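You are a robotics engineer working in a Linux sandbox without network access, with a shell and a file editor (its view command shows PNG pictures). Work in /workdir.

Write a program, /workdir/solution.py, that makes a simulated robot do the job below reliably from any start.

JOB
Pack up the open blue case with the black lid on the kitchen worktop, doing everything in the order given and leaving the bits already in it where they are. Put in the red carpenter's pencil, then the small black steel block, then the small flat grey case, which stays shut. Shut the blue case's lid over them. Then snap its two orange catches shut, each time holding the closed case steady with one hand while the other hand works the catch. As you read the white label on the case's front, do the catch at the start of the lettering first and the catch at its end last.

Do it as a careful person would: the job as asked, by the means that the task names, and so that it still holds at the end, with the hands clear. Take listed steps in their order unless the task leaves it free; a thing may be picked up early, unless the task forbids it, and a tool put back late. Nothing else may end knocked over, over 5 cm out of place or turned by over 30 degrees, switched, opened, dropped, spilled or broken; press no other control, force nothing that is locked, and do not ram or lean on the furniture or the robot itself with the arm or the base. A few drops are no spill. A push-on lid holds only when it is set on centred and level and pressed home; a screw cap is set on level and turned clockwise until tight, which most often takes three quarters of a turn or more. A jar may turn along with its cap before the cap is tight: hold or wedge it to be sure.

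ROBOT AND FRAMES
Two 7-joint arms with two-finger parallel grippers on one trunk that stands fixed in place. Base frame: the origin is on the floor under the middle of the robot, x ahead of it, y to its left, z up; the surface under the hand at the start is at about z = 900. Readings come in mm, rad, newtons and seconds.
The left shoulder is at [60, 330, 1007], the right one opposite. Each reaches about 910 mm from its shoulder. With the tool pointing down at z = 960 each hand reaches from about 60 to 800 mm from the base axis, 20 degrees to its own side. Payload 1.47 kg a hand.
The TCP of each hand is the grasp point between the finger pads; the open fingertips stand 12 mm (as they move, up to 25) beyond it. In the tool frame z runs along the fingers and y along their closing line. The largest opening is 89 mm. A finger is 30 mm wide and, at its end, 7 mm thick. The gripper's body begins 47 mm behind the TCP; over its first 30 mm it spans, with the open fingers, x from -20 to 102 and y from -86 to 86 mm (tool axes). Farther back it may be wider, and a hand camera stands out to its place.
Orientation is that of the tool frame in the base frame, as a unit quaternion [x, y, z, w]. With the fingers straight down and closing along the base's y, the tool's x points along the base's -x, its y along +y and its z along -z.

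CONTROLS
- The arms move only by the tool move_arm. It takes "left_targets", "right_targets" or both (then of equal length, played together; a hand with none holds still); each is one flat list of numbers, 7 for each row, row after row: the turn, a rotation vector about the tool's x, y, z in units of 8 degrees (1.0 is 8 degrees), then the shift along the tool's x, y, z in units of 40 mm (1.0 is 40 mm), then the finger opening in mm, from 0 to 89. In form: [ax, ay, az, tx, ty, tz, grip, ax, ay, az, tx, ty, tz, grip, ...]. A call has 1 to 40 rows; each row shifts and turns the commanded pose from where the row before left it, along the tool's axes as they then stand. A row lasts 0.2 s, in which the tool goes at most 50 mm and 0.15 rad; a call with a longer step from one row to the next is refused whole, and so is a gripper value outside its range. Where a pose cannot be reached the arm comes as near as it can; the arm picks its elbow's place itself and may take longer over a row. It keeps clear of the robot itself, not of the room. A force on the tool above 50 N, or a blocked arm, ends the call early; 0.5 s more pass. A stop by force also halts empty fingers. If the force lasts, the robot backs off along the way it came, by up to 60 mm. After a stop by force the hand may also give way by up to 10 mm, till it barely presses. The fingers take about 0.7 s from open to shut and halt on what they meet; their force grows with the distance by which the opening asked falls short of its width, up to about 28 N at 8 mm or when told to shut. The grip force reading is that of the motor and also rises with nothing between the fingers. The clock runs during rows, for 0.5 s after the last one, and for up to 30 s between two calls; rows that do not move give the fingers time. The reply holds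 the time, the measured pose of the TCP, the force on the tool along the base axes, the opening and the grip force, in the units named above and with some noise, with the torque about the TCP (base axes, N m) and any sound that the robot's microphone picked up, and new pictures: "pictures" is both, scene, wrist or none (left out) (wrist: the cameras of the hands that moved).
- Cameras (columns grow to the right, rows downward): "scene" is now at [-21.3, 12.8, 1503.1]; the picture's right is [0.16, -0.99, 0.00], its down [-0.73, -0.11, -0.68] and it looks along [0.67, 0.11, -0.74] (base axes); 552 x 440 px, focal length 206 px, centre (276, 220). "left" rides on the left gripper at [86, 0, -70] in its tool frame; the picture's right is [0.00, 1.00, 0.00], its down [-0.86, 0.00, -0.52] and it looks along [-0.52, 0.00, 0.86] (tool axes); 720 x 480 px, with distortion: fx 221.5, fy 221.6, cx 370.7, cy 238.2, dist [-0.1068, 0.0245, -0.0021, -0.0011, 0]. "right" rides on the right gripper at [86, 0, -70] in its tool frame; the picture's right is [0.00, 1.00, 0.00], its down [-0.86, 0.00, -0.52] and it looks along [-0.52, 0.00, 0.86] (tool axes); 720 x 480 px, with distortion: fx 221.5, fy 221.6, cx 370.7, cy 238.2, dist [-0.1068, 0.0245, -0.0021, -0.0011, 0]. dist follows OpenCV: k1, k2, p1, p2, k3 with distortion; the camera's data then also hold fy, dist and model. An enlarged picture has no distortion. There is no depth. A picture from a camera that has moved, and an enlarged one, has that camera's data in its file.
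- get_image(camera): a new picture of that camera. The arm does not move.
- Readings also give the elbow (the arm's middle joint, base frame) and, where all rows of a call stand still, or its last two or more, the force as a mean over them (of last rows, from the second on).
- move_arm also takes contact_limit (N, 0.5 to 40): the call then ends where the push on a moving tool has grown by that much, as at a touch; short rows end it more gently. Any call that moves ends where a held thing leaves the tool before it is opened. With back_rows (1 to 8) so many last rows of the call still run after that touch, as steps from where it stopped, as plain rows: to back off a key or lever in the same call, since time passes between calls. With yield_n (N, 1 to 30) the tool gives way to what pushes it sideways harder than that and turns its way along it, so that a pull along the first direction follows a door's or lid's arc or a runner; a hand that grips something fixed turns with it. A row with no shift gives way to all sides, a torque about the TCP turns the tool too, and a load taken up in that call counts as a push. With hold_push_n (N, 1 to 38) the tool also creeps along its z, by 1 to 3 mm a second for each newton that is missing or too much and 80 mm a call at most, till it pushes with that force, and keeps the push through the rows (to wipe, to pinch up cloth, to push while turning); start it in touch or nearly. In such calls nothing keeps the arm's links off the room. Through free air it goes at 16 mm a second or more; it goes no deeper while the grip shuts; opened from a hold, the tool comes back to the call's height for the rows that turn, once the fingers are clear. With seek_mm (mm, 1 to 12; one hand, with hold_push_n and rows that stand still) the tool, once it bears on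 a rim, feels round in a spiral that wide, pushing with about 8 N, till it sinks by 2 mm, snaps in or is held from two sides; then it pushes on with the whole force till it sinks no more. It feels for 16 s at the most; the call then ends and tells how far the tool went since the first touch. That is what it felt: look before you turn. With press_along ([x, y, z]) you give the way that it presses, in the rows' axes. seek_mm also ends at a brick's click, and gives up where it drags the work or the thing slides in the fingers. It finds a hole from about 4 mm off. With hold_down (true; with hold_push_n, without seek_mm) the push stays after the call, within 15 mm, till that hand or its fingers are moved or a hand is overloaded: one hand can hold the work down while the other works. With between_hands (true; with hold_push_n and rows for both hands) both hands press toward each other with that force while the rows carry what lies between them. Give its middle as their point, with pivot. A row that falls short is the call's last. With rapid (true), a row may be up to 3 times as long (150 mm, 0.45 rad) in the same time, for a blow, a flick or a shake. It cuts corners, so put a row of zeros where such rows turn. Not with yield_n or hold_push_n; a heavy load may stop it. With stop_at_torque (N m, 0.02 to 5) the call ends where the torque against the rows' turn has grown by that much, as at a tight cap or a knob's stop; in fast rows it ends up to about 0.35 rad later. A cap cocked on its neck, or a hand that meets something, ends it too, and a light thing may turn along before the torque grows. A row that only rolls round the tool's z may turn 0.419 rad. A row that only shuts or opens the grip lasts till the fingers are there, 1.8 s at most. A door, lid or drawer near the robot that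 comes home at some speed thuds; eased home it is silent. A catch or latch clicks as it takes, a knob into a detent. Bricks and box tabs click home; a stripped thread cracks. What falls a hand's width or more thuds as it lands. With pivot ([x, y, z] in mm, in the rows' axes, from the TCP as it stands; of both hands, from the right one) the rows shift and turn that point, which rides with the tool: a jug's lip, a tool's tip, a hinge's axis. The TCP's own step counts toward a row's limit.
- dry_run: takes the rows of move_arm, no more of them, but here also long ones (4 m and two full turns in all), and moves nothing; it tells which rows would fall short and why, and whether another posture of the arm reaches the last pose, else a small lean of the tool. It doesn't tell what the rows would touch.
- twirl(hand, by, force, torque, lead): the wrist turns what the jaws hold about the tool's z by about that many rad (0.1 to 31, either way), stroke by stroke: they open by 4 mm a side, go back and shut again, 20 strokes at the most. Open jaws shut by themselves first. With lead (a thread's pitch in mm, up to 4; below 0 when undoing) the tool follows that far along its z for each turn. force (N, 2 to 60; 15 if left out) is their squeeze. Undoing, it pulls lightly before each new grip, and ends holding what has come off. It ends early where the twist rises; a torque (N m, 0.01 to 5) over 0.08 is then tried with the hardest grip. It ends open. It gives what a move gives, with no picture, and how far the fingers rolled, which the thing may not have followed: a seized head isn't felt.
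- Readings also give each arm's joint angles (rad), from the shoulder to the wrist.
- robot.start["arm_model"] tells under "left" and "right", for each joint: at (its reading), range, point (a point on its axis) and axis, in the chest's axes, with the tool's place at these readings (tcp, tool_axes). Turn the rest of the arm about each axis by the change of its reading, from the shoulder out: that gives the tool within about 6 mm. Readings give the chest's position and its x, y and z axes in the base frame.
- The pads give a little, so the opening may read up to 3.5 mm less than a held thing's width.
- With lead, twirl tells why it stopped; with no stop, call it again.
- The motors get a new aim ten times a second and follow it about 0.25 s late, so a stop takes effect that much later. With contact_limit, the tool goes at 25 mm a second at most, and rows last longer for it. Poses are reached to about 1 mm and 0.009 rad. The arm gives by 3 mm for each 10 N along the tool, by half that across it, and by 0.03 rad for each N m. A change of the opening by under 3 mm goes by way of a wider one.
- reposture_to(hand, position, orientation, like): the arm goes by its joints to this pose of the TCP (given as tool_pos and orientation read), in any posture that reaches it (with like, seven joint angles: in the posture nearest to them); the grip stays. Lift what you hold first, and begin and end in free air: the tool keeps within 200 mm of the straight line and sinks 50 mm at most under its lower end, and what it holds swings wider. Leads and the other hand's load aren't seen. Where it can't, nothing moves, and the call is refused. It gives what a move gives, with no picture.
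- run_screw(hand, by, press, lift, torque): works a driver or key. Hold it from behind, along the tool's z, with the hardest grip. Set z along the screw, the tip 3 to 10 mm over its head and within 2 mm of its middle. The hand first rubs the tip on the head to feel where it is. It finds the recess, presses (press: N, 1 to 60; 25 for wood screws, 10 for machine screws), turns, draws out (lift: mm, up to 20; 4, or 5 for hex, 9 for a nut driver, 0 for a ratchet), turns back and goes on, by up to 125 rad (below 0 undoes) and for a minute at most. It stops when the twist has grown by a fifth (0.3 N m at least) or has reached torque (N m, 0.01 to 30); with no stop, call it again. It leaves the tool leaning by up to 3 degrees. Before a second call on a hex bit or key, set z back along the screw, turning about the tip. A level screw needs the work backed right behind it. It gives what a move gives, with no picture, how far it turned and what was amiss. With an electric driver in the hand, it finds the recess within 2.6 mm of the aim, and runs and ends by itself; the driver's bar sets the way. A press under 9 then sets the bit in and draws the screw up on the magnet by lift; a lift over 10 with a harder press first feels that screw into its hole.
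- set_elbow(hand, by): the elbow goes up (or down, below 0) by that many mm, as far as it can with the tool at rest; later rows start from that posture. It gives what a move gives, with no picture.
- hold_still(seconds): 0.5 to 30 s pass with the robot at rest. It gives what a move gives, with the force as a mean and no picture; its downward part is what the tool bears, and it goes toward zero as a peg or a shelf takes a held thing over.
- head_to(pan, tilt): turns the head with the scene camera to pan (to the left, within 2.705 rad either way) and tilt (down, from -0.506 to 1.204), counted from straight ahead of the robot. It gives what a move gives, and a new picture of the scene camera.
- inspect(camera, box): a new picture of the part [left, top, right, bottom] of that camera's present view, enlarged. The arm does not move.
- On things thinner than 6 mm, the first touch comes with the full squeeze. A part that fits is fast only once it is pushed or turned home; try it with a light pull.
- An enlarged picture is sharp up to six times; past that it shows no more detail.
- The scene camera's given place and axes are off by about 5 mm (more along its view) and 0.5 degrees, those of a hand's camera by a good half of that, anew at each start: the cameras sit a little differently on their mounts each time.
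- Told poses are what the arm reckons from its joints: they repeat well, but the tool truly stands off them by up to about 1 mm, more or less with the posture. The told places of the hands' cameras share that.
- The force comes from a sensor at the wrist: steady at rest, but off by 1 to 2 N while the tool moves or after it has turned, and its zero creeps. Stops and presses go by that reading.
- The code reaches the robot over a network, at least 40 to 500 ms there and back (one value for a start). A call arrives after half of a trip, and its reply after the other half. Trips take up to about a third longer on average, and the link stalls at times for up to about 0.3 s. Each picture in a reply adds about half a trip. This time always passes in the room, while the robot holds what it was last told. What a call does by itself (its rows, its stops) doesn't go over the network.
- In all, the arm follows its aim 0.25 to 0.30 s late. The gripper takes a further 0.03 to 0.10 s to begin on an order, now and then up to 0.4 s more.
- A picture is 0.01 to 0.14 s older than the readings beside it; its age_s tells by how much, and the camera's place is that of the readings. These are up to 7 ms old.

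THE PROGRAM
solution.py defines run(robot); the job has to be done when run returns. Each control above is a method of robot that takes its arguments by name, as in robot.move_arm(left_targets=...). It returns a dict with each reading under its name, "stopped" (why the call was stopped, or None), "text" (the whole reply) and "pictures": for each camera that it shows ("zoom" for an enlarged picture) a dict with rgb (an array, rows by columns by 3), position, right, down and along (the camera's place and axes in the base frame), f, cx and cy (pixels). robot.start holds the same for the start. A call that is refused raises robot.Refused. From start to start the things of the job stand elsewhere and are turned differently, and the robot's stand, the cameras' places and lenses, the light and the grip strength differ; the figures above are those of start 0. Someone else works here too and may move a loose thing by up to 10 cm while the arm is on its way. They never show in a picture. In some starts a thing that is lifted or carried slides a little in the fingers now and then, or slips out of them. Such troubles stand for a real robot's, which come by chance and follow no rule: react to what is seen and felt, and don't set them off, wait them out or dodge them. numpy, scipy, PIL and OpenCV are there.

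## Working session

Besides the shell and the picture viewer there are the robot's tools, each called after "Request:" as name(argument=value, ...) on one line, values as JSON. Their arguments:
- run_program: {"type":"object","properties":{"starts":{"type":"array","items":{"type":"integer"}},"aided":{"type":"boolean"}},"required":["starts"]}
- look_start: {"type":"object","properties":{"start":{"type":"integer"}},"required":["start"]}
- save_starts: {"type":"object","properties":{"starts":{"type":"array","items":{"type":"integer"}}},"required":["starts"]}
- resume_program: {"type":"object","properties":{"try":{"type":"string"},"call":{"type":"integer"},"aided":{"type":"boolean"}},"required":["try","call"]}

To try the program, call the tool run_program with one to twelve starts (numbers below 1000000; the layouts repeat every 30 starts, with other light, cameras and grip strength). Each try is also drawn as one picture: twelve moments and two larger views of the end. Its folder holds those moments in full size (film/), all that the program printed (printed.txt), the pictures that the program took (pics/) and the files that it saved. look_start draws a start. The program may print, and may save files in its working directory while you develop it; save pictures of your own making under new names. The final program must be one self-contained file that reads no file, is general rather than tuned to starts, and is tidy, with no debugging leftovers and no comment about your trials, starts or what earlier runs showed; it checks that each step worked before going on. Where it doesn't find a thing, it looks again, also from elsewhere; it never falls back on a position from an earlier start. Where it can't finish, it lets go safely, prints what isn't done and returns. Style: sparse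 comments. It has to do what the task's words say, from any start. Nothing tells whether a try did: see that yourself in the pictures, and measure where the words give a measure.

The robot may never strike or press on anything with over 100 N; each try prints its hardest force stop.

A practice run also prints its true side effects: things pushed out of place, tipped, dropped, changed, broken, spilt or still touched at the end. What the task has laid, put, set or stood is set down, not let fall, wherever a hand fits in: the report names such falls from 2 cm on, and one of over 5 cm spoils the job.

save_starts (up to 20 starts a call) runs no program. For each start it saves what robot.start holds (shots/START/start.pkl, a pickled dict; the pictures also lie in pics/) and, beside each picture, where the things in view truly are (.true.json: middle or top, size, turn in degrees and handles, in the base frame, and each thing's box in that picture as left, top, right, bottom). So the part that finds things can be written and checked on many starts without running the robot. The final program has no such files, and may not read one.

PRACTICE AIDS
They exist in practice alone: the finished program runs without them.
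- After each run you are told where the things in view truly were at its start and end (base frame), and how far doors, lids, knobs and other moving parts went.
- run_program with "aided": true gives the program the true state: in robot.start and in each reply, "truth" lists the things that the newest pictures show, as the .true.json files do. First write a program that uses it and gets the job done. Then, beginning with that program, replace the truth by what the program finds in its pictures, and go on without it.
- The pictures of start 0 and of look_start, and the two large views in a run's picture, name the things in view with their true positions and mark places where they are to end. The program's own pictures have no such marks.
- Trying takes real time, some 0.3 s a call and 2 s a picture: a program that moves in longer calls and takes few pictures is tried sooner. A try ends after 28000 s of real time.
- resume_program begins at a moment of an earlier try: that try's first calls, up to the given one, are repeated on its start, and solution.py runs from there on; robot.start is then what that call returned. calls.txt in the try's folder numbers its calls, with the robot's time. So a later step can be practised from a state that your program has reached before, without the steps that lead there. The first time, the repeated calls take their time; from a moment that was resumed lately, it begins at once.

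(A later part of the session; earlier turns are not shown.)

```bash
cd /workdir && ls -la . src dev runs && cat src/a_geo.py src/b_things.py
```

```text
.:
total 40
drwxr-xr-x  8 agent agent 4096 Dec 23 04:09 .
drwxr-xr-x 22 root  root  4096 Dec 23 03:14 ..
drwxr-xr-x  2 agent agent 4096 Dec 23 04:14 dev
drwxr-xr-x  2 agent agent 4096 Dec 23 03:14 pics
drwxr-xr-x  8 agent agent 4096 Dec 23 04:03 runs
drwxr-xr-x 32 agent agent 4096 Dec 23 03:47 shots
-rw-r--r--  1 agent agent 6174 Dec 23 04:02 solution.py
drwxr-xr-x  2 agent agent 4096 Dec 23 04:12 src
drwxr-xr-x  3 agent agent 4096 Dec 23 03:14 start0

dev:
total 13600
drwxr-xr-x 2 agent agent    4096 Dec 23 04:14 .
drwxr-xr-x 8 agent agent    4096 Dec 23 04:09 ..
-rw-r--r-- 1 agent agent    2993 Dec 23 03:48 base.py
-rw-r--r-- 1 agent agent      45 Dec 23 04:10 build.sh
-rw-r--r-- 1 agent agent    1072 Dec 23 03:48 e1.py
-rw-r--r-- 1 agent agent    1121 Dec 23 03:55 e2.py
-rw-r--r-- 1 agent agent    1153 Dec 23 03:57 e3.py
-rw-r--r-- 1 agent agent    3181 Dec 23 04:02 e4.py
-rw-r--r-- 1 agent agent    1328 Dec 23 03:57 grid.py
-rw-r--r-- 1 agent agent    1571 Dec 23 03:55 kin.py
-rw-r--r-- 1 agent agent    4564 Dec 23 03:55 lib0.py
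-rw-r--r-- 1 agent agent 1947928 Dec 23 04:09 m.png
-rw-r--r-- 1 agent agent 2071185 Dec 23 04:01 m2.png
-rw-r--r-- 1 agent agent     845 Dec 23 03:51 mont.py
-rw-r--r-- 1 agent agent    1356 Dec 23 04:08 ov.py
-rw-r--r-- 1 agent agent 3904584 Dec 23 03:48 sc0.png
-rw-r--r-- 1 agent agent 3920886 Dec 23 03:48 sc1.png
-rw-r--r-- 1 agent agent 1968396 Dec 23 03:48 sc2.png
-rw-r--r-- 1 agent agent   23965 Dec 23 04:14 sol.py
-rw-r--r-- 1 agent agent    1019 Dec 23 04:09 t1.py
-rw-r--r-- 1 agent agent    1326 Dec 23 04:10 t2.py
-rw-r--r-- 1 agent agent    1147 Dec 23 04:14 t3.py
-rw-r--r-- 1 agent agent     530 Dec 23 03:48 tab.py
-rw-r--r-- 1 agent agent     627 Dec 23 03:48 truth.py

runs:
total 32
drwxr-xr-x 8 agent agent 4096 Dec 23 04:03 .
drwxr-xr-x 8 agent agent 4096 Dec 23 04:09 ..
drwxr-xr-x 3 agent agent 4096 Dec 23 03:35 002_start1
drwxr-xr-x 4 agent agent 4096 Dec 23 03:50 004_start0
drwxr-xr-x 4 agent agent 4096 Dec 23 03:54 005_start0
drwxr-xr-x 4 agent agent 4096 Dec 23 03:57 006_start0
drwxr-xr-x 4 agent agent 4096 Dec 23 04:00 007_start0
drwxr-xr-x 4 agent agent 4096 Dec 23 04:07 008_start0

src:
total 40
drwxr-xr-x 2 agent agent  4096 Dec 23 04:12 .
drwxr-xr-x 8 agent agent  4096 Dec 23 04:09 ..
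-rw-r--r-- 1 agent agent  3732 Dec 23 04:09 a_geo.py
-rw-r--r-- 1 agent agent  1348 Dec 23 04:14 b_things.py
-rw-r--r-- 1 agent agent 10142 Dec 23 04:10 c_see.py
-rw-r--r-- 1 agent agent  8743 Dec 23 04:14 d_plan.py
"""Packs the pencil, the steel block and the grey case into the blue case, shuts its lid and snaps its catches.

Lengths are in mm and angles in rad. A pose is a 4 x 4 matrix in the base frame.
"""
import itertools
from functools import lru_cache

import cv2
import numpy as np
from scipy.ndimage import gaussian_filter1d, map_coordinates
from scipy.spatial.transform import Rotation

DEG = np.pi / 180
X, Y, Z = np.eye(3)
TABLE = 900.0
SIDE = {"left": 1, "right": -1}
WIDE = 89


class Failed(Exception):
    """A step could not be done."""


# Geometry

def unit(v):
    return np.asarray(v, float) / np.linalg.norm(v)


def wrap(angle):
    return (angle + np.pi) % (2 * np.pi) - np.pi


def shift(x, y, z):
    pose = np.eye(4)
    pose[:3, 3] = x, y, z
    return pose


def turn(vector):
    pose = np.eye(4)
    pose[:3, :3] = cv2.Rodrigues(np.asarray(vector, float))[0]
    return pose


def rotvec(pose):
    return Rotation.from_matrix(pose[:3, :3]).as_rotvec()


def flat(x, y, yaw, z=TABLE):
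    return shift(x, y, z) @ turn(Z * yaw)


def yaw_of(pose):
    return np.arctan2(pose[1, 0], pose[0, 0])


def apply(pose, points):
    return np.asarray(points, float) @ pose[:3, :3].T + pose[:3, 3]


def inverse(pose):
    return np.linalg.inv(pose)


def lifted(pose, by):
    return shift(0, 0, by) @ pose


@lru_cache(maxsize=None)
def box_surface(size, spacing):
    axes = [np.linspace(-0.5, 0.5, int(np.ceil(s / spacing)) + 1) for s in size]
    grid = np.stack(np.meshgrid(*axes), -1).reshape(-1, 3)
    return grid[np.abs(grid).max(1) > 0.499] * size


class Box:
    def __init__(self, pose, size):
        self.pose, self.size = pose, np.abs(np.array(size, float))
        self.centre = pose[:3, 3]

    def moved(self, pose):
        return Box(pose @ self.pose, self.size)

    def grown(self, by):
        return Box(self.pose, self.size + 2 * np.asarray(by))

    def points(self, spacing=1e6):
        return apply(self.pose, box_surface(tuple(self.size), spacing))

    def distance(self, points):
        d = np.abs((points - self.centre) @ self.pose[:3, :3]) - self.size / 2
        return np.linalg.norm(np.maximum(d, 0), axis=-1) + np.minimum(d.max(-1), 0)


def span(x, y, z):
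    low, high = np.array([x, y, z], float).T
    return Box(shift(*(low + high) / 2), high - low)


def strut(a, b, width, depth):
    a, b = np.array(a, float), np.array(b, float)
    pose = shift(*(a + b) / 2) @ turn(unit(np.cross(Z, b - a)) * np.arccos(unit(b - a)[2]))
    return Box(pose, (width, depth, np.linalg.norm(b - a)))


# The hand, in its tool frame

def tip(gap):
    """How far the fingertips stand beyond the TCP."""
    return np.sqrt(55 ** 2 - (gap / 2 - 9.5) ** 2) - 30


def fingers(gap):
    g, t = gap / 2, tip(gap)
    return [part for s in (1, -1) for part in (span((-16, 16), (s * g, s * (g + 7)), (t - 41, t)),
                                               span((-8, 8), (s * (g + 7), s * (g + 14)), (t - 44, t - 9)))]


def gripper(gap):
    g, t = gap / 2, tip(gap)
    y, z = (np.interp(gap, [0, 25, 45, 76, 89], v) for v in ([52, 63, 70, 79, 83], [-44, -50, -55, -67, -74]))
    parts = fingers(gap) + [span((-26, 33), (-52, 52), (-90, -48)), span((-38, 38), (-52, 52), (-160, -90))]
    for s in (1, -1):
        parts += [strut((0, s * (g + 10), t - 42), (0, s * 20, -76), 28, 15),
                  strut((0, s * (g + 12), t - 47), (0, s * y, z), 16, 17),
                  strut((0, s * y, z), (0, s * 40, -90), 16, 15)]
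    return parts


@lru_cache(maxsize=None)
def hand_points(gap):
    camera = [strut((86, 0, -70), (102, 0, -96), 30, 30), strut((36, 0, -125), (86, 0, -95), 12, 12)]
    return np.vstack([b.points(6 if i < 4 else 10) for i, b in enumerate(gripper(gap) + camera)])


# The things. The blue case's frame lies under its middle, with x toward the hinge; its label reads from +y to -y.

SIZES = {"pencil": [(150, 13, 8)],
         "steel block": [(35, 20, 18), (20, 18, 35)],
         "grey case": [(110, 70, 31)]}
FLOOR, RIM, INNER = 4, 70, np.array([106, 146])
SHELL = span((-110, 110), (-150, 150), (0, RIM))
WALLS = [wall for s in (1, -1) for wall in (span((s * 106, s * 110), (-150, 150), (0, RIM)),
                                            span((-110, 110), (s * 146, s * 150), (0, RIM)))]
LID_TOP, TAB_END = 80, 236
CATCH_Y = {"left": 96, "right": -96}


def bulk(name, box):
    """The box with room for what stands out from it: the pencil's point, the grey case's catch."""
    return box.grown({"pencil": (20, 0, 0), "grey case": (0, 4, 0)}.get(name, 0))


def lid_frame(angle):
    return shift(110, 0, 74) @ turn(Y * angle)


def catch_frame(side, angle):
    return shift(-115, CATCH_Y[side], 48) @ turn(-Y * angle)


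def lid_parts(case, angle):
    parts = span((-220, 0), (-150, 150), (0, 6)), span((-TAB_END, -220), (-30, 30), (0, 6))
    return [part.moved(case @ lid_frame(angle)) for part in parts]


def catch_parts(case, side, angle):
    parts = span((-2, 2), (-18, 18), (0, 38)), span((-2, 18), (-18, 18), (34, 38))
    return [part.moved(case @ catch_frame(side, angle)) for part in parts]
```

```bash
cd /workdir && cat src/c_see.py src/d_plan.py
```

```text
# Seeing

class View:
    """A picture freed of distortion, as colour ratios that hardly change with the light."""

    def __init__(self, picture, offset=0.0):
        rgb, f = np.asarray(picture["rgb"], np.float32), picture["f"]
        self.K = np.array([[f, 0, picture["cx"]], [0, picture.get("fy", f), picture["cy"]], [0, 0, 1]], float)
        self.hidden = np.zeros(rgb.shape[:2], bool)
        if picture.get("dist") is not None:
            lens, (h, w) = self.K.copy(), rgb.shape[:2]
            self.K[:2, 2] += 40, 30
            u, v = cv2.initUndistortRectifyMap(lens, np.array(picture["dist"], float), None, self.K,
                                               (w + 80, h + 60), cv2.CV_32FC1)
            rgb = cv2.remap(rgb, u, v, cv2.INTER_LINEAR, borderMode=cv2.BORDER_REPLICATE)
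            self.hidden = (u < 1) | (v < 1) | (u > w - 2) | (v > h - 2)
        self.eye = np.array(picture["position"], float) + offset
        self.axes = np.array([picture["right"], picture["down"], picture["along"]], float)
        self.log = np.log(cv2.GaussianBlur(rgb, (0, 0), 0.8) + 6)
        r, g, b = np.moveaxis(self.log, -1, 0)
        self.dark, self.blue, self.red = -(r + g + b) / 3, b - r, r - g

    def depth(self, points):
        return (points - self.eye) @ self.axes[2]

    def project(self, points):
        p = (points - self.eye) @ self.axes.T @ self.K.T
        return p[..., :2] / np.maximum(p[..., 2:], 1e-3)

    def scale(self, point):
        """Pixels for each mm at this point."""
        return self.K[0, 0] / max(self.depth(point), 20)

    def on_level(self, pixels, z):
        rays = np.c_[pixels, np.ones(len(pixels))] @ inverse(self.K).T @ self.axes
        return self.eye + rays * (z - self.eye[2]) / np.minimum(rays[:, 2:], -1e-3)

    def cover(self, boxes):
        mask = np.zeros(self.hidden.shape, np.uint8)
        for box in boxes:
            points = box.points(12)
            points = points[self.depth(points) > 5]
            if len(points):
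                cv2.fillConvexPoly(mask, cv2.convexHull(self.project(points).round().astype(np.int32)), 1)
        return mask > 0


def sample(image, pixels):
    return map_coordinates(image, [pixels[..., 1], pixels[..., 0]], order=1, mode="nearest")


def masked(mask, pixels):
    return map_coordinates(mask, [pixels[..., 1], pixels[..., 0]], order=0, cval=1)


def outline(view, box):
    """Points of a box's outline in its own frame, and their outward normals in the picture."""
    eye, half = apply(inverse(box.pose), view.eye), box.size / 2
    points, normals = [np.zeros((0, 3))], [np.zeros((0, 2))]
    for i, sj, sk in itertools.product(range(3), (1, -1), (1, -1)):
        j, k = (i + 1) % 3, (i + 2) % 3
        if (sj * eye[j] > half[j]) == (sk * eye[k] > half[k]):
            continue
        n = int(np.clip(box.size[i] * view.scale(box.centre) / 2, 2, 120))
        edge = np.zeros((n, 3))
        edge[:, i], edge[:, j], edge[:, k] = (np.arange(n) + 0.5 - n / 2) / n * 1.8 * half[i], sj * half[j], sk * half[k]
        plane = np.cross(edge[0] - eye, np.eye(3)[i])
        plane *= np.sign(plane @ edge[0])
        points.append(edge)
        normals.append(np.tile(unit((view.axes @ box.pose[:3, :3] @ plane)[:2]), (n, 1)))
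    return np.vstack(points), np.vstack(normals)


class Fit:
    """Adjusts x until the outline of the boxes shape(x) lies where the image falls off outward.

    The search narrows from reach (mm). seen is the share of the outline that is in view, match the share of that
    which lies on an edge, and contrast the typical height of that edge.
    """

    def __init__(self, view, image, shape, x, reach, hidden, least=0.12):
        self.x, self.seen, self.match, self.contrast = np.array(x, float), 0.0, 0.0, 0.0
        for narrow in (1, 1, 0.6, 0.4, 0.25, 0.15):
            self.boxes = shape(self.x)
            scale = view.scale(self.boxes[0].centre)
            local, normals = zip(*(outline(view, box) for box in self.boxes))

            def pixels(values):
                return np.vstack([view.project(apply(box.pose, p)) for box, p in zip(shape(values), local)])

            at, normals = pixels(self.x), np.vstack(normals)
            use = ~masked(hidden, at) & ~masked(hidden, at + 2 * normals)
            if use.sum() < 8:
                self.match = 0.0
                return
            at, normals = at[use], normals[use]
            width = np.clip(max(reach * narrow, 2) * scale, 3, 60)
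            steps = np.arange(-width - 2, width + 2.1, 0.5)
            across = at[:, None] + steps[:, None] * normals[:, None]
            profile = gaussian_filter1d(sample(image, across), 1.0, axis=1)
            fall = np.where(masked(hidden, across[:, 4:-4]), 0, profile[:, 2:-6] - profile[:, 6:-2])
            best = (fall * (1 - 0.3 * (steps[4:-4] / width) ** 2)).argmax(1)
            rows = np.arange(len(at))
            miss, height = steps[4:-4][best], profile[rows, best] - profile[rows, best + 8]
            J = np.array([((pixels(self.x + d)[use] - at) * normals).sum(1) / 1e-3 for d in np.eye(len(x)) * 1e-3]).T
            damping = np.diag(1e-3 * (J ** 2).sum(0) + 0.05 * scale ** 2)
            step = np.zeros(len(x))
            for spread in (1, 0.5, 0.3, 0.2):
                weight = np.clip(height / least - 0.5, 0, 1) / (1 + ((miss - J @ step) / (spread * width)) ** 2)
                step = np.linalg.solve(J.T * weight @ J + damping, J.T * weight @ miss)
            self.x = self.x + step
            on_edge = (np.abs(miss - J @ step) < 0.8 + 1.5 * scale) & (height > least)
            self.seen, self.match, self.contrast = use.mean(), on_edge.mean(), np.median(height)
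        self.boxes = shape(self.x)


def blobs(view, mask, z):
    """Middle, length, width and direction of each patch of the mask that lies within the arms' range at height z."""
    found = []
    for contour in cv2.findContours(mask.astype(np.uint8), cv2.RETR_LIST, cv2.CHAIN_APPROX_SIMPLE)[0]:
        if cv2.contourArea(contour) >= 15:
            (x, y), (a, b), angle = cv2.minAreaRect(view.on_level(contour[:, 0], z)[:, :2].astype(np.float32))
            if 200 < x < 950 and abs(y) < 850:
                found.append((np.array([x, y]), max(a, b), min(a, b), (angle + 90 * (b > a)) * DEG))
    return found


def camera_offset(view, tool, gap):
    """How far a hand's camera sits off its told place, in tool axes, from where it shows the open fingers."""
    pads = [pad.grown([-0.3, 0, -0.5]) for pad in fingers(gap)[::2]]
    hidden = view.hidden | view.cover([part.grown(2).moved(tool) for part in gripper(gap)[4:]])
    fit = Fit(view, view.dark, lambda x: [pad.moved(tool @ shift(*-x)) for pad in pads], [0, 0, 0], 6, hidden)
    return fit.x, fit.match


def fit_case(view, guess, reach):
    hidden = view.hidden | (cv2.dilate(view.red, np.ones((7, 7))) > 0.45)
    return Fit(view, view.blue, lambda x: [SHELL.moved(flat(*x))], guess, reach, hidden, least=0.2)


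def find_case(view, last=None):
    if last is not None:
        fit = fit_case(view, [*last[:2, 3], yaw_of(last)], 10)
        if fit.match > 0.7 and fit.seen > 0.35:
            return flat(*fit.x)
    mask = cv2.morphologyEx(((view.blue > 0.5) & ~view.hidden).astype(np.uint8), cv2.MORPH_OPEN, np.ones((3, 3)))
    fits = [fit_case(view, [*middle, yaw], 40) for middle, length, width, _ in blobs(view, mask, TABLE + 55)
            if length > 220 and width > 150 for yaw in (0, -0.3, 0.3)]
    if fits:
        fit = fit_case(view, max(fits, key=lambda f: f.match * f.seen).x, 8)
        if fit.match > 0.6 and fit.seen > 0.5:
            return flat(*fit.x)
    return None


def find_thing(view, name, hidden, level=TABLE):
    """The box of the named thing where it lies flat at this level, or None."""
    if name == "pencil":
        image, masks = view.red, [view.red > t for t in (0.4, 0.6)]
    else:
        image = view.dark
        smooth = cv2.GaussianBlur(image, (0, 0), 1.0)
        masks = [smooth > t for t in np.arange(*np.percentile(smooth, [20, 99.99]), 0.1)]
    best, best_score, tried = None, 0, []
    for mask, size in itertools.product(masks, SIZES[name]):
        for middle, length, width, yaw in blobs(view, mask & ~hidden, level + 0.7 * size[2]):
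            slack = 10 + size[2] * np.linalg.norm(middle - view.eye[:2]) / (view.eye[2] - level)
            if not (0.55 * size[0] < length < 1.2 * size[0] + slack and 0.55 * size[1] < width < 1.1 * size[1] + slack):
                continue
            key = np.r_[middle, length, size[2], 20 * np.cos(2 * yaw), 20 * np.sin(2 * yaw)]
            if any(np.abs(key - other).max() < 6 for other in tried):
                continue
            tried.append(key)
            short = (size[0] - length) / 2
            starts = [(0, 0)] if name == "pencil" else [(0, 0), (0, 0.7), (0, -0.7), (0, np.pi / 2)]
            for along, swing in starts + [(short, 0), (-short, 0)] * int(abs(short) > 5):
                guess = [*middle + along * np.array([np.cos(yaw), np.sin(yaw)]), yaw + swing]
                fit = Fit(view, image, lambda x: [Box(flat(*x, level + size[2] / 2), size)], guess,
                          4 + size[1] / 6, hidden, least=0.3 if name == "steel block" else 0.12)
                score = fit.match * fit.seen ** 0.5 * min(fit.contrast, 1) ** 0.25
                if fit.match > 0.72 and fit.seen > 0.55 and score > best_score and looks_like(view, name, fit.boxes[0], hidden):
                    best, best_score = fit.boxes[0], score
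                    best.fit = fit
                if fit.match > 0.93:
                    break
    return best


def looks_like(view, name, box, hidden):
    inside = view.cover([box.grown(-2)]) & ~hidden
    around = view.cover([box.grown([14, 14, 0])]) & ~view.cover([box.grown([6, 6, 0])]) & ~hidden
    if not inside.any() or not around.any():
        return False
    r, g, b = np.median(view.log[inside], 0) - np.median(view.log[around], 0)
    box.col = np.round([r, g, b], 2)
    if name == "pencil":
        return r - g > 0.3 and g - b < 0.5 * (r - g)
    return abs(r - b) < 0.45 and g < (-0.4 if name == "steel block" else -0.15)


# Planning

SHOULDER = {hand: np.array([60.0, 330 * side, 1007]) for hand, side in SIDE.items()}
DOWN = turn(X * np.pi)
WRIST, WRIST_OFFSET, FOREARM, UPPER_ARM = 247, 76, 351, 297
CARRY = 105


def aimed(point, heading, tilt):
    """Tool pose with the fingers down, leaning by tilt toward the heading, where the camera is."""
    return shift(*point) @ turn(Z * heading) @ DOWN @ turn(Y * tilt)


def swing_twist(hand, pose):
    """Splits an orientation into its lean from straight down and its twist, counted within the wrist's range."""
    axis = np.cross(-Z, pose[:3, 2])
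    swing = axis / (np.linalg.norm(axis) + 1e-12) * np.arctan2(np.linalg.norm(axis), -pose[2, 2])
    dx, dy, _ = pose[:3, 3] - SHOULDER[hand]
    bearing = np.arctan2(dy, dx)
    return swing, bearing + wrap(yaw_of(turn(-swing) @ pose) - bearing)


def between(hand, a, b, step):
    """Poses from a (left out) to b."""
    ends = np.array([np.r_[p[:3, 3], np.hstack(swing_twist(hand, p))] for p in (a, b)])
    d = ends[1] - ends[0]
    n = int(max(np.linalg.norm(d[:3]) / step, np.linalg.norm(d[3:]) / min(0.1, step / 200))) + 1
    return [shift(*v[:3]) @ turn(v[3:6]) @ turn(Z * v[6]) @ DOWN for v in np.linspace(*ends, n + 1)[1:]]


def through(hand, poses, step):
    return [p for a, b in zip(poses, poses[1:]) for p in between(hand, a, b, step)]


def wrist_joint(hand, points, along):
    back = points - WRIST * along
    aside = SHOULDER[hand] - back
    aside = aside - (aside @ along)[..., None] * along
    return back + WRIST_OFFSET * aside / np.linalg.norm(aside, axis=-1, keepdims=True)


def spare_reach(hand, pose, points=None):
    """Above 0 where the arm easily reaches the pose, or these points in its orientation."""
    points = pose[:3, 3] if points is None else points
    stretch = np.linalg.norm(wrist_joint(hand, points, pose[:3, 2]) - SHOULDER[hand], axis=-1)
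    d = points - SHOULDER[hand]
    twist = np.abs(wrap(swing_twist(hand, pose)[1] - np.arctan2(d[..., 1], d[..., 0]))) / DEG
    return np.minimum(np.minimum(638 - stretch, stretch - 160), 135 - twist)


def clearance(hand, pose, gap, obstacles, held=None):
    """Least distance of the hand, its load, the wrist and the forearm from the obstacles."""
    along = pose[:3, 2]
    joint = wrist_joint(hand, pose[:3, 3], along)
    home, stretch = unit(SHOULDER[hand] - joint), np.linalg.norm(SHOULDER[hand] - joint)
    cos = np.clip((FOREARM ** 2 + stretch ** 2 - UPPER_ARM ** 2) / (2 * FOREARM * stretch), -1, 1)
    forearm = cos * home + np.sqrt(1 - cos ** 2) * unit(Z - home[2] * home)
    across = unit(np.cross(forearm, along))
    balls = [pose[:3, 3] - back * along for back in (200, WRIST)] + [joint + 170 * forearm]
    balls += [joint + a * forearm + s * b * across for a, b in ((0, 75), (85, 55)) for s in (-1, 0, 1)]
    points = hand_points(gap) if held is None else np.vstack([hand_points(gap), held.points(8)])
    points, balls = apply(pose, points), np.array(balls)
    return min(min(box.distance(points).min(), box.distance(balls).min() - 55) for box in obstacles)


class Grasp:
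    """A way to take a thing: the tool pose, the opening before it, and the thing's box in the tool frame."""

    def __init__(self, thing, quarter, offset, tilt, roll, play, height):
        upright = turn(Z * quarter * np.pi / 2) @ shift(offset, 0, height / 2) @ DOWN
        self.width = thing.size[1 - quarter % 2]
        self.opening = min(WIDE, round(self.width + play))
        lean = turn(Y * tilt * DEG) @ shift(0, 0, (thing.size[2] - height) / 2 - tip(self.width))
        pose = thing.pose @ upright @ turn(X * roll * DEG) @ lean
        tips = np.vstack([pad.points() for gap in (self.opening, self.width) for pad in fingers(gap)])
        lowest = apply(pose, tips)[:, 2].min() + 2 * abs(np.sin(tilt * DEG))
        rise = thing.centre[2] - thing.size[2] / 2 + height - lowest
        self.pose = lifted(pose, rise)
        self.near = self.pose @ shift(0, 0, -30)
        self.hover = lifted(self.near, 40)
        self.high = lifted(self.pose, TABLE + CARRY + thing.size[2] / 2 - thing.centre[2])
        self.held = thing.moved(inverse(lifted(thing.pose @ upright @ lean, rise * (roll == 0))))


def grasp_choices(name):
    """(cost, arguments of Grasp), the plainest first."""
    if name == "pencil":
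        ways = (0, 2), (0, 14, -14, 28, -28, 42, -42, 56, -56), (0, 8, 16, 24, 32, -8), (0, 10, -10, 20, -20), (20, 10), (1,)
    elif name == "steel block":
        ways = (0, 1, 2, 3), (0,), (0, 8, 16, 24, 32, 40, -8), (0, 10, -10, 20, -20), (22, 10), (2,)
    else:
        ways = (0, 2), (0, 8, -8), (0, 8, 16, 24, 32), (0,), (19,), (12,)
    return sorted((3 * (w[0] % 2) + abs(w[1]) / 5 + abs(w[2]) / 4 + abs(w[3]) + 5 * (w[4] < 15), w)
                  for w in itertools.product(*ways))


CELL = 2.0
GRID = np.stack(np.meshgrid(*(np.arange(-h, h + 1, CELL) for h in INNER), indexing="ij"), -1)


def stamp(points):
    """The cells of the case's floor under the hull of these points."""
    mask = np.zeros(GRID.shape[:2], np.uint8)
    cells = ((points[:, :2] + INNER) / CELL)[:, ::-1]
    return cv2.fillConvexPoly(mask, cv2.convexHull(cells.round().astype(np.int32)), 1)


def best_spot(hand, name, held, release, case, contents):
    """Score and tool pose of the best place where the held thing lies level in the case, with room for the hand."""
    heights = np.full(GRID.shape[:2], FLOOR, np.uint8)
    for box in contents:
        heights = np.maximum(heights, stamp(box.points()) * np.uint8(round(box.points()[:, 2].max())))

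    def highest(box):
        return cv2.dilate(heights, stamp(box.points())).astype(float)

    def within(points, margin):
        return ((GRID + points[:, :2].max(0) < INNER - margin) & (GRID + points[:, :2].min(0) > margin - INNER)).all(-1)

    best = -np.inf, None
    length, width, height = held.size
    for quarter in range(4):
        thing = Box(flat(0, 0, quarter * np.pi / 2, height / 2), held.size)
        tool = thing.pose @ inverse(held.pose)
        rest = highest(bulk(name, thing))
        good = (rest + height < RIM - 6) & within(bulk(name, thing).points(), 2)
        for a, b in itertools.product((1, -1), repeat=2):
            corner = span((a * length / 12, a * length / 2.2), (b * width / 12, b * width / 2.2), (0, 1))
            good &= highest(corner.moved(thing.pose)) > rest - 2
        for part in fingers(release):
            good &= highest(part.moved(tool)) <= rest + max(0, part.moved(tool).points()[:, 2].min() - 3)
        points = apply(tool, hand_points(release))
        for level in np.unique(rest[good]):
            good &= (rest != level) | within(points[points[:, 2] + level < RIM + 4], 2)
        good &= GRID[..., 0] + points[:, 0].max() < INNER[0] - 2
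        room = CELL * cv2.distanceTransform(good.astype(np.uint8), cv2.DIST_L2, 5)
        above = apply(case, np.dstack([GRID, np.full_like(rest, CARRY)]) + tool[:3, 3])
        good &= (room > 2.5) & within(thing.points(), 12) & (spare_reach(hand, case @ tool, above) > 0)
        room = cv2.GaussianBlur(room, (3, 3), 0)
        score = np.minimum(room, 8) + room / 20 - (rest - FLOOR) * (0.4 if name == "grey case" else 1)
        score = np.where(good, score - np.linalg.norm(GRID, axis=-1) / 200, -np.inf)
        cell = np.unravel_index(score.argmax(), score.shape)
        if score[cell] > best[0]:
            best = score[cell], case @ shift(*GRID[cell], rest[cell]) @ tool
    return best


def release_gap(name, width):
    return min(WIDE, round(width) + (14 if name == "grey case" else 6))


def plan_transfer(name, thing, case, contents, obstacles):
    """The hand and the grasp with which the thing is best taken and put in the case."""
    best = np.inf, None, None
    for hand, side in sorted(SIDE.items(), key=lambda item: -item[1] * (thing.centre[1] - case[1, 3])):
        for cost, way in grasp_choices(name):
            cost += 25 * (side * (thing.centre[1] - case[1, 3]) < 0)
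            if cost >= best[0]:
                break
            grasp = Grasp(thing, *way)
            poses = grasp.pose, grasp.hover, grasp.high
            if min(spare_reach(hand, pose) for pose in poses) < 0:
                continue
            room = min(clearance(hand, pose, grasp.opening, obstacles) for pose in poses)
            cost += 3 * max(0, 10 - room)
            if room < 2 or cost >= best[0]:
                continue
            score, _ = best_spot(hand, name, grasp.held, release_gap(name, grasp.width), case, contents)
            cost += 2 * max(0, (0 if name == "grey case" else 5) - score)
            if cost < best[0]:
                best = cost, hand, grasp
                grasp.info = way, round(room, 1), round(score, 1), round(cost, 1)
    return best[1:]
```

```bash
cd /workdir && cat dev/base.py dev/e4.py dev/t3.py dev/t2.py dev/truth.py dev/mont.py dev/build.sh dev/tab.py
```

```text
import pickle
import numpy as np
import cv2
from scipy.spatial.transform import Rotation as Rot


def unit(v):
    v = np.asarray(v, float)
    return v / np.linalg.norm(v)


def rz(a):
    return Rot.from_euler("z", a).as_matrix()


def ry(a):
    return Rot.from_euler("y", a).as_matrix()


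def rx(a):
    return Rot.from_euler("x", a).as_matrix()


DOWN = np.diag([-1.0, 1.0, -1.0])
D = np.pi / 180


class Bot:
    def __init__(self, robot):
        self.r = robot
        self.s = robot.start
        self.grip = {h: min(89, round(self.s[h + "_finger_gap"])) for h in ("left", "right")}
        self.n = 0

    def pose(self, h):
        return np.array(self.s[h + "_tool_pos"], float), Rot.from_quat(self.s[h + "_orientation"]).as_matrix()

    def rows(self, h, way, step=45, turn=0.14, grip=None):
        p, R = self.pose(h)
        if grip is not None:
            self.grip[h] = grip
        out = []
        for q, Q in way:
            q = np.array(q, float)
            w = Rot.from_matrix(R.T @ Q).as_rotvec()
            n = max(1, int(np.ceil(max(np.linalg.norm(q - p) / step, np.linalg.norm(w) / turn))))
            d = (q - p) / n
            for i in range(n):
                out.append(list(w / n / (8 * D)) + list(R.T @ d / 40) + [self.grip[h]])
                R = R @ Rot.from_rotvec(w / n).as_matrix()
            p = q
        return out

    def go(self, h, *way, step=45, turn=0.14, grip=None, **kw):
        rows = self.rows(h, way, step, turn, grip)
        while rows:
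            self.s = self.r.move_arm(**{h + "_targets": [float(x) for r in rows[:40] for x in r]}, **kw)
            rows = rows[40:]
            if self.s["stopped"]:
                print("STOPPED", self.s["stopped"])
                break
        print(h, "t", self.s["time_s"], "at", self.s[h + "_tool_pos"], "want", np.round(way[-1][0], 1), "F", self.s[h + "_contact_force"], "gap", self.s[h + "_finger_gap"], "q", self.s[h + "_joint angles"], "el", self.s[h + "_elbow"])
        return self.s

    def keep(self, rep, name):
        pickle.dump(rep, open(name + ".pkl", "wb"))
        return rep


def project(c, P):
    d = np.atleast_2d(np.asarray(P, float)) - c["position"]
    z = d @ c["along"]
    x, y = d @ c["right"] / z, d @ c["down"] / z
    if c.get("dist") is not None:
        k1, k2, p1, p2, k3 = c["dist"]
        r = x * x + y * y
        g = 1 + k1 * r + k2 * r * r + k3 * r ** 3
        x, y = x * g + 2 * p1 * x * y + p2 * (r + 2 * x * x), y * g + p1 * (r + 2 * y * y) + 2 * p2 * x * y
    return np.stack([c["cx"] + c["f"] * x, c["cy"] + c.get("fy", c["f"]) * y], -1)


def zoom(b, cam, c, P, half, name):
    u, v = project(c, P)[0]
    H, W = c["rgb"].shape[:2]
    box = [int(max(0, u - half)), int(max(0, v - half * 0.75)), int(min(W, u + half)), int(min(H, v + half * .75))]
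    rep = b.r.inspect(camera=cam, box=box)
    z = rep["pictures"]["zoom"]
    print(name, box, {k: (v if k != "rgb" else v.shape) for k, v in z.items()})
    return b.keep(rep, name)

def still(b, h, grip, n=5, **kw):
    b.grip[h] = grip
    b.s = b.r.move_arm(**{h + "_targets": [0, 0, 0, 0, 0, 0, grip] * n}, **kw)

def tr(b):
    print("   ", [(t["name"][-9:], t.get("now"), t["centre"]) for t in b.s["truth"] if t["name"] in ("boring bit case lid", "left case catch", "right case catch")], [l for l in b.s["text"].split("\n") if "sound" in l or "heard" in l])

def frame(z, x):
    z = unit(z); y = unit(np.cross(z, x))
    return np.c_[np.cross(y, z), y, z]

def run(robot):
    b = Bot(robot)
    O = np.array([540, 102, 900.])
    def L(a, r, v, n=3):
        a = a * D
        return O + [110, v, 74] + r * np.array([-np.cos(a), 0, np.sin(a)]) + n * np.array([np.sin(a), 0, np.cos(a)])
    RS = rz(10 * D) @ frame([1, 0, -1], [0, 0, 1])
    b.go("right", ([350, -200, 1200], rz(-90 * D) @ DOWN), ([330, -100, 1150], rz(-170 * D) @ DOWN), ([330, 30, 1080], RS), grip=0, pictures="wrist")
    b.keep(b.s, "front")
    b.go("left", ([450, 330, 1150], rz(90 * D) @ DOWN), ([450, 330, 1130], rz(170 * D) @ DOWN), grip=89)
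    z = unit([0.34, -0.94, -0.15])
    def at(a, back=0, r=180):
        return L(a, r, 150) - back * z, frame(z, [np.cos(a * D), 0, -np.sin(a * D)])
    b.go("left", at(30, 70), at(95, 70), pictures="both")
    b.keep(b.s, "side")
    b.go("left", at(95, 0), step=15, pictures="both")
    tr(b)
    b.go("left", *[at(a) for a in range(90, 29, -5)], step=12, grip=36, pictures="both")
    tr(b)
    def sup(a, dz=0, back=0):
        return L(a, 244, 0, 0) + [-back, 0, dz] - RS @ [15.5, 0, 0], RS
    b.go("right", sup(22, -10, 50), pictures="wrist")
    b.keep(b.s, "tab")
    b.go("right", sup(22, -10), sup(22), step=10, pictures="both")
    b.keep(b.s, "tab2")
    tr(b)
    b.go("left", at(22), step=6, pictures="both")
    tr(b)
    b.go("left", at(22, 70), step=15, pictures="both", grip=50)
    tr(b)
    b.go("right", *[sup(a) for a in range(20, 3, -4)], step=6, pictures="both")
    tr(b)
    b.go("right", sup(0), sup(0, -10), step=3, pictures="both")
    tr(b)
    b.go("right", sup(0, -10, 30), sup(0, 60, 60), step=15, pictures="both")
    b.keep(b.s, "shut")
    tr(b)
    RH = rz(-120 * D) @ DOWN
    b.go("right", (O + [-50, -70, 160], RH), pictures="both")
    b.keep(b.s, "top")
    b.go("right", (O + [-50, -70, 115], RH))
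    b.go("right", (O + [-50, -70, 95], RH), step=2, contact_limit=3)
    still(b, "right", 0, hold_push_n=25, hold_down=True)
    print(b.s["text"])
    RC = rz(-10 * D) @ frame([1, 0, -1], [0, 0, 1])
    def push(a, out=0, r=27):
        a = a * D
        return O + [-115, 96, 48] + r * np.array([-np.sin(a), 0, np.cos(a)]) + (2 + out) * np.array([-np.cos(a), 0, -np.sin(a)]) - RC @ [14, 0, 23], RC
    b.go("left", ([330, 260, 1060], RC), push(45, 40), grip=0, pictures="both")
    b.keep(b.s, "catch")
    for a, o in ((45, 0), (35, 0), (25, 0), (15, 0), (10, 0), (5, 0), (0, 0), (0, -2), (0, -4)):
        b.go("left", push(a, o), step=3, pictures="wrist", contact_limit=35)
        tr(b)
    b.go("left", push(0, 40), step=15, pictures="both")
    b.keep(b.s, "catch2")
    tr(b)
    print(b.s["text"])
    b.go("right", (O + [-50, -70, 160], RH), pictures="both")
    b.keep(b.s, "top2")
import sys,pickle,time
from sol import *
from truth import truth
np.set_printoptions(precision=0,suppress=True,linewidth=200)
NM={'pencil':'carpenter pencil','steel block':'steel spacer','grey case':'driver bit case'}
def bits():
    o=[]
    for u in(-55,0,55):
        for v in(-60,60):
            o+=[span((u-11,u+11),(v-41,v-25),(4,27)),span((u-5,u+5),(v-25,v+41),(11,21))]
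    return o
for s in range(30):
    Tr=truth(s);t=Tr['boring bit case'];C=flat(*t['centre'][:2],(t['yaw']+90)*DEG)
    th={n:Box(flat(*Tr[k]['centre'][:2],Tr[k]['yaw']*DEG,900+SIZES[n][0][2]/2),SIZES[n][0]) for n,k in NM.items()}
    cont=bits()
    for n in NM:
        t0=time.time()
        b=th.pop(n)
        ob=[w.moved(C) for w in WALLS]+lid_parts(C,95*DEG)+catch_parts(C,'left',.78)+catch_parts(C,'right',.78)+list(th.values())
        h,g=plan_transfer(n,b,C,cont,ob)
        if g is None: print(s,n,'NONE');continue
        sc,P=best_spot(h,n,g.held,release_gap(n,g.width),C,cont)
        pl=g.held.moved(inverse(C)@P);cont.append(bulk(n,pl))
        print(s,n[:3],h[0],*g.info,pl.centre,round(yaw_of(P)/DEG),f'{time.time()-t0:.1f}s',end=' | ')
    print()
import sys,pickle,time
from sol import *
from truth import truth
np.set_printoptions(precision=1,suppress=True,linewidth=200)
NM={'pencil':'carpenter pencil','steel block':'steel spacer','grey case':'driver bit case'}
for s in range(30):
  st=pickle.load(open(f'/workdir/shots/{s}/start.pkl','rb'));Tr=truth(s)
  for h in('left','right'):
    c=st['pictures'][h]; t0=time.time()
    T=shift(*st[h+'_tool_pos'])@turn(Rotation.from_quat(st[h+'_orientation']).as_rotvec())
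    off,m=camera_offset(View(c),T,88.8)
    v=View(c,T[:3,:3]@off); v.hidden|=v.cover([b.grown(1.5).moved(T) for b in gripper(88.8)])
    C=find_case(v); t=Tr['boring bit case']
    o=f'{s:2d} {h[0]} off {off} m {m:.2f} case '+('None' if C is None else str(np.r_[C[:2,3]-t['centre'][:2],yaw_of(C)/DEG-t['yaw']-90]))
    if C is not None:
      hid=v.hidden|v.cover([b.grown(3) for b in [SHELL.moved(C)]+lid_parts(C,95*DEG)+catch_parts(C,'left',.78)+catch_parts(C,'right',.78)])
      for n in (['pencil'] if h=='left' else ['steel block','grey case']):
        b=find_thing(v,n,hid); t=Tr[NM[n]]
        o+=f' | {n[:3]} '+('None' if b is None else str(np.r_[b.centre[:2]-t['centre'][:2],wrap(2*(yaw_of(b.pose)-t['yaw']*DEG))/2/DEG])+f' {b.size[2]:.0f} {b.fit.match:.2f} {b.fit.seen:.2f} {b.fit.contrast:.2f} {b.col}')
    print(o,f'{time.time()-t0:.1f}s')
import json,glob
def truth(s):
    T={}
    for f in sorted(glob.glob(f'/workdir/shots/{s}/pics/*.true.json')):
        for t in json.load(open(f))['things']:
            n=t['name']+(' top' if 'top' in t else '')
            T[n]=t
    return T
if __name__=='__main__':
  import pickle
  for s in range(30):
    T=truth(s)
    st=pickle.load(open(f'/workdir/shots/{s}/start.pkl','rb'))
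    print('==',s, st['left_tool_pos'], st['right_tool_pos'], st['chest position'], st['head pan, tilt'])
    for n,t in sorted(T.items()):
        print('   ',n,{k:v for k,v in t.items() if k in('centre','top','size','yaw','now','pivot')})
import sys
from PIL import Image, ImageDraw
import numpy as np
def mont(files,out,cols=3,w=None,gain=1.0):
    ims=[Image.open(f).convert('RGB') if isinstance(f,str) else Image.fromarray(f) for f in files]
    if w: ims=[i.resize((w,int(i.height*w/i.width)),Image.LANCZOS) for i in ims]
    W=max(i.width for i in ims);H=max(i.height for i in ims)
    M=Image.new('RGB',(W*min(cols,len(ims)),H*((len(ims)+cols-1)//cols)))
    for k,i in enumerate(ims):
        if gain!=1: i=Image.fromarray((255*(np.asarray(i)/255.)**(1/gain)).astype('uint8'))
        if isinstance(files[k],str): ImageDraw.Draw(i).text((3,3),'/'.join(files[k].split('/')[-3:]),fill=(255,255,0))
        M.paste(i,(W*(k%cols),H*(k//cols)))
    M.save(out)
if __name__=='__main__':
    mont(sys.argv[5:],sys.argv[1],int(sys.argv[2]),int(sys.argv[3]) or None,float(sys.argv[4]))
cd /workdir; cat src/[a-y]_*.py > dev/sol.py
from truth import truth
names=set()
for s in range(30):
    T=truth(s); names|=set(T)
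    f=lambda n:("%4d %4d %4d"%(T[n]['centre'][0],T[n]['centre'][1],T[n].get('yaw',0)) if n in T else ' '*14)
    print("%2d"%s,'case',f('boring bit case'),'| pen',f('carpenter pencil'),'| blk',f('steel spacer'),'| grey',f('driver bit case'),'|',T['boring bit case lid']['now'],T['left case catch']['now'],T['right case catch']['now'],'glove',f('work glove')[:9],'clamp',f('screw clamp')[:9], T['boring bit case']['foot_top_z'][0])
print(names)
```

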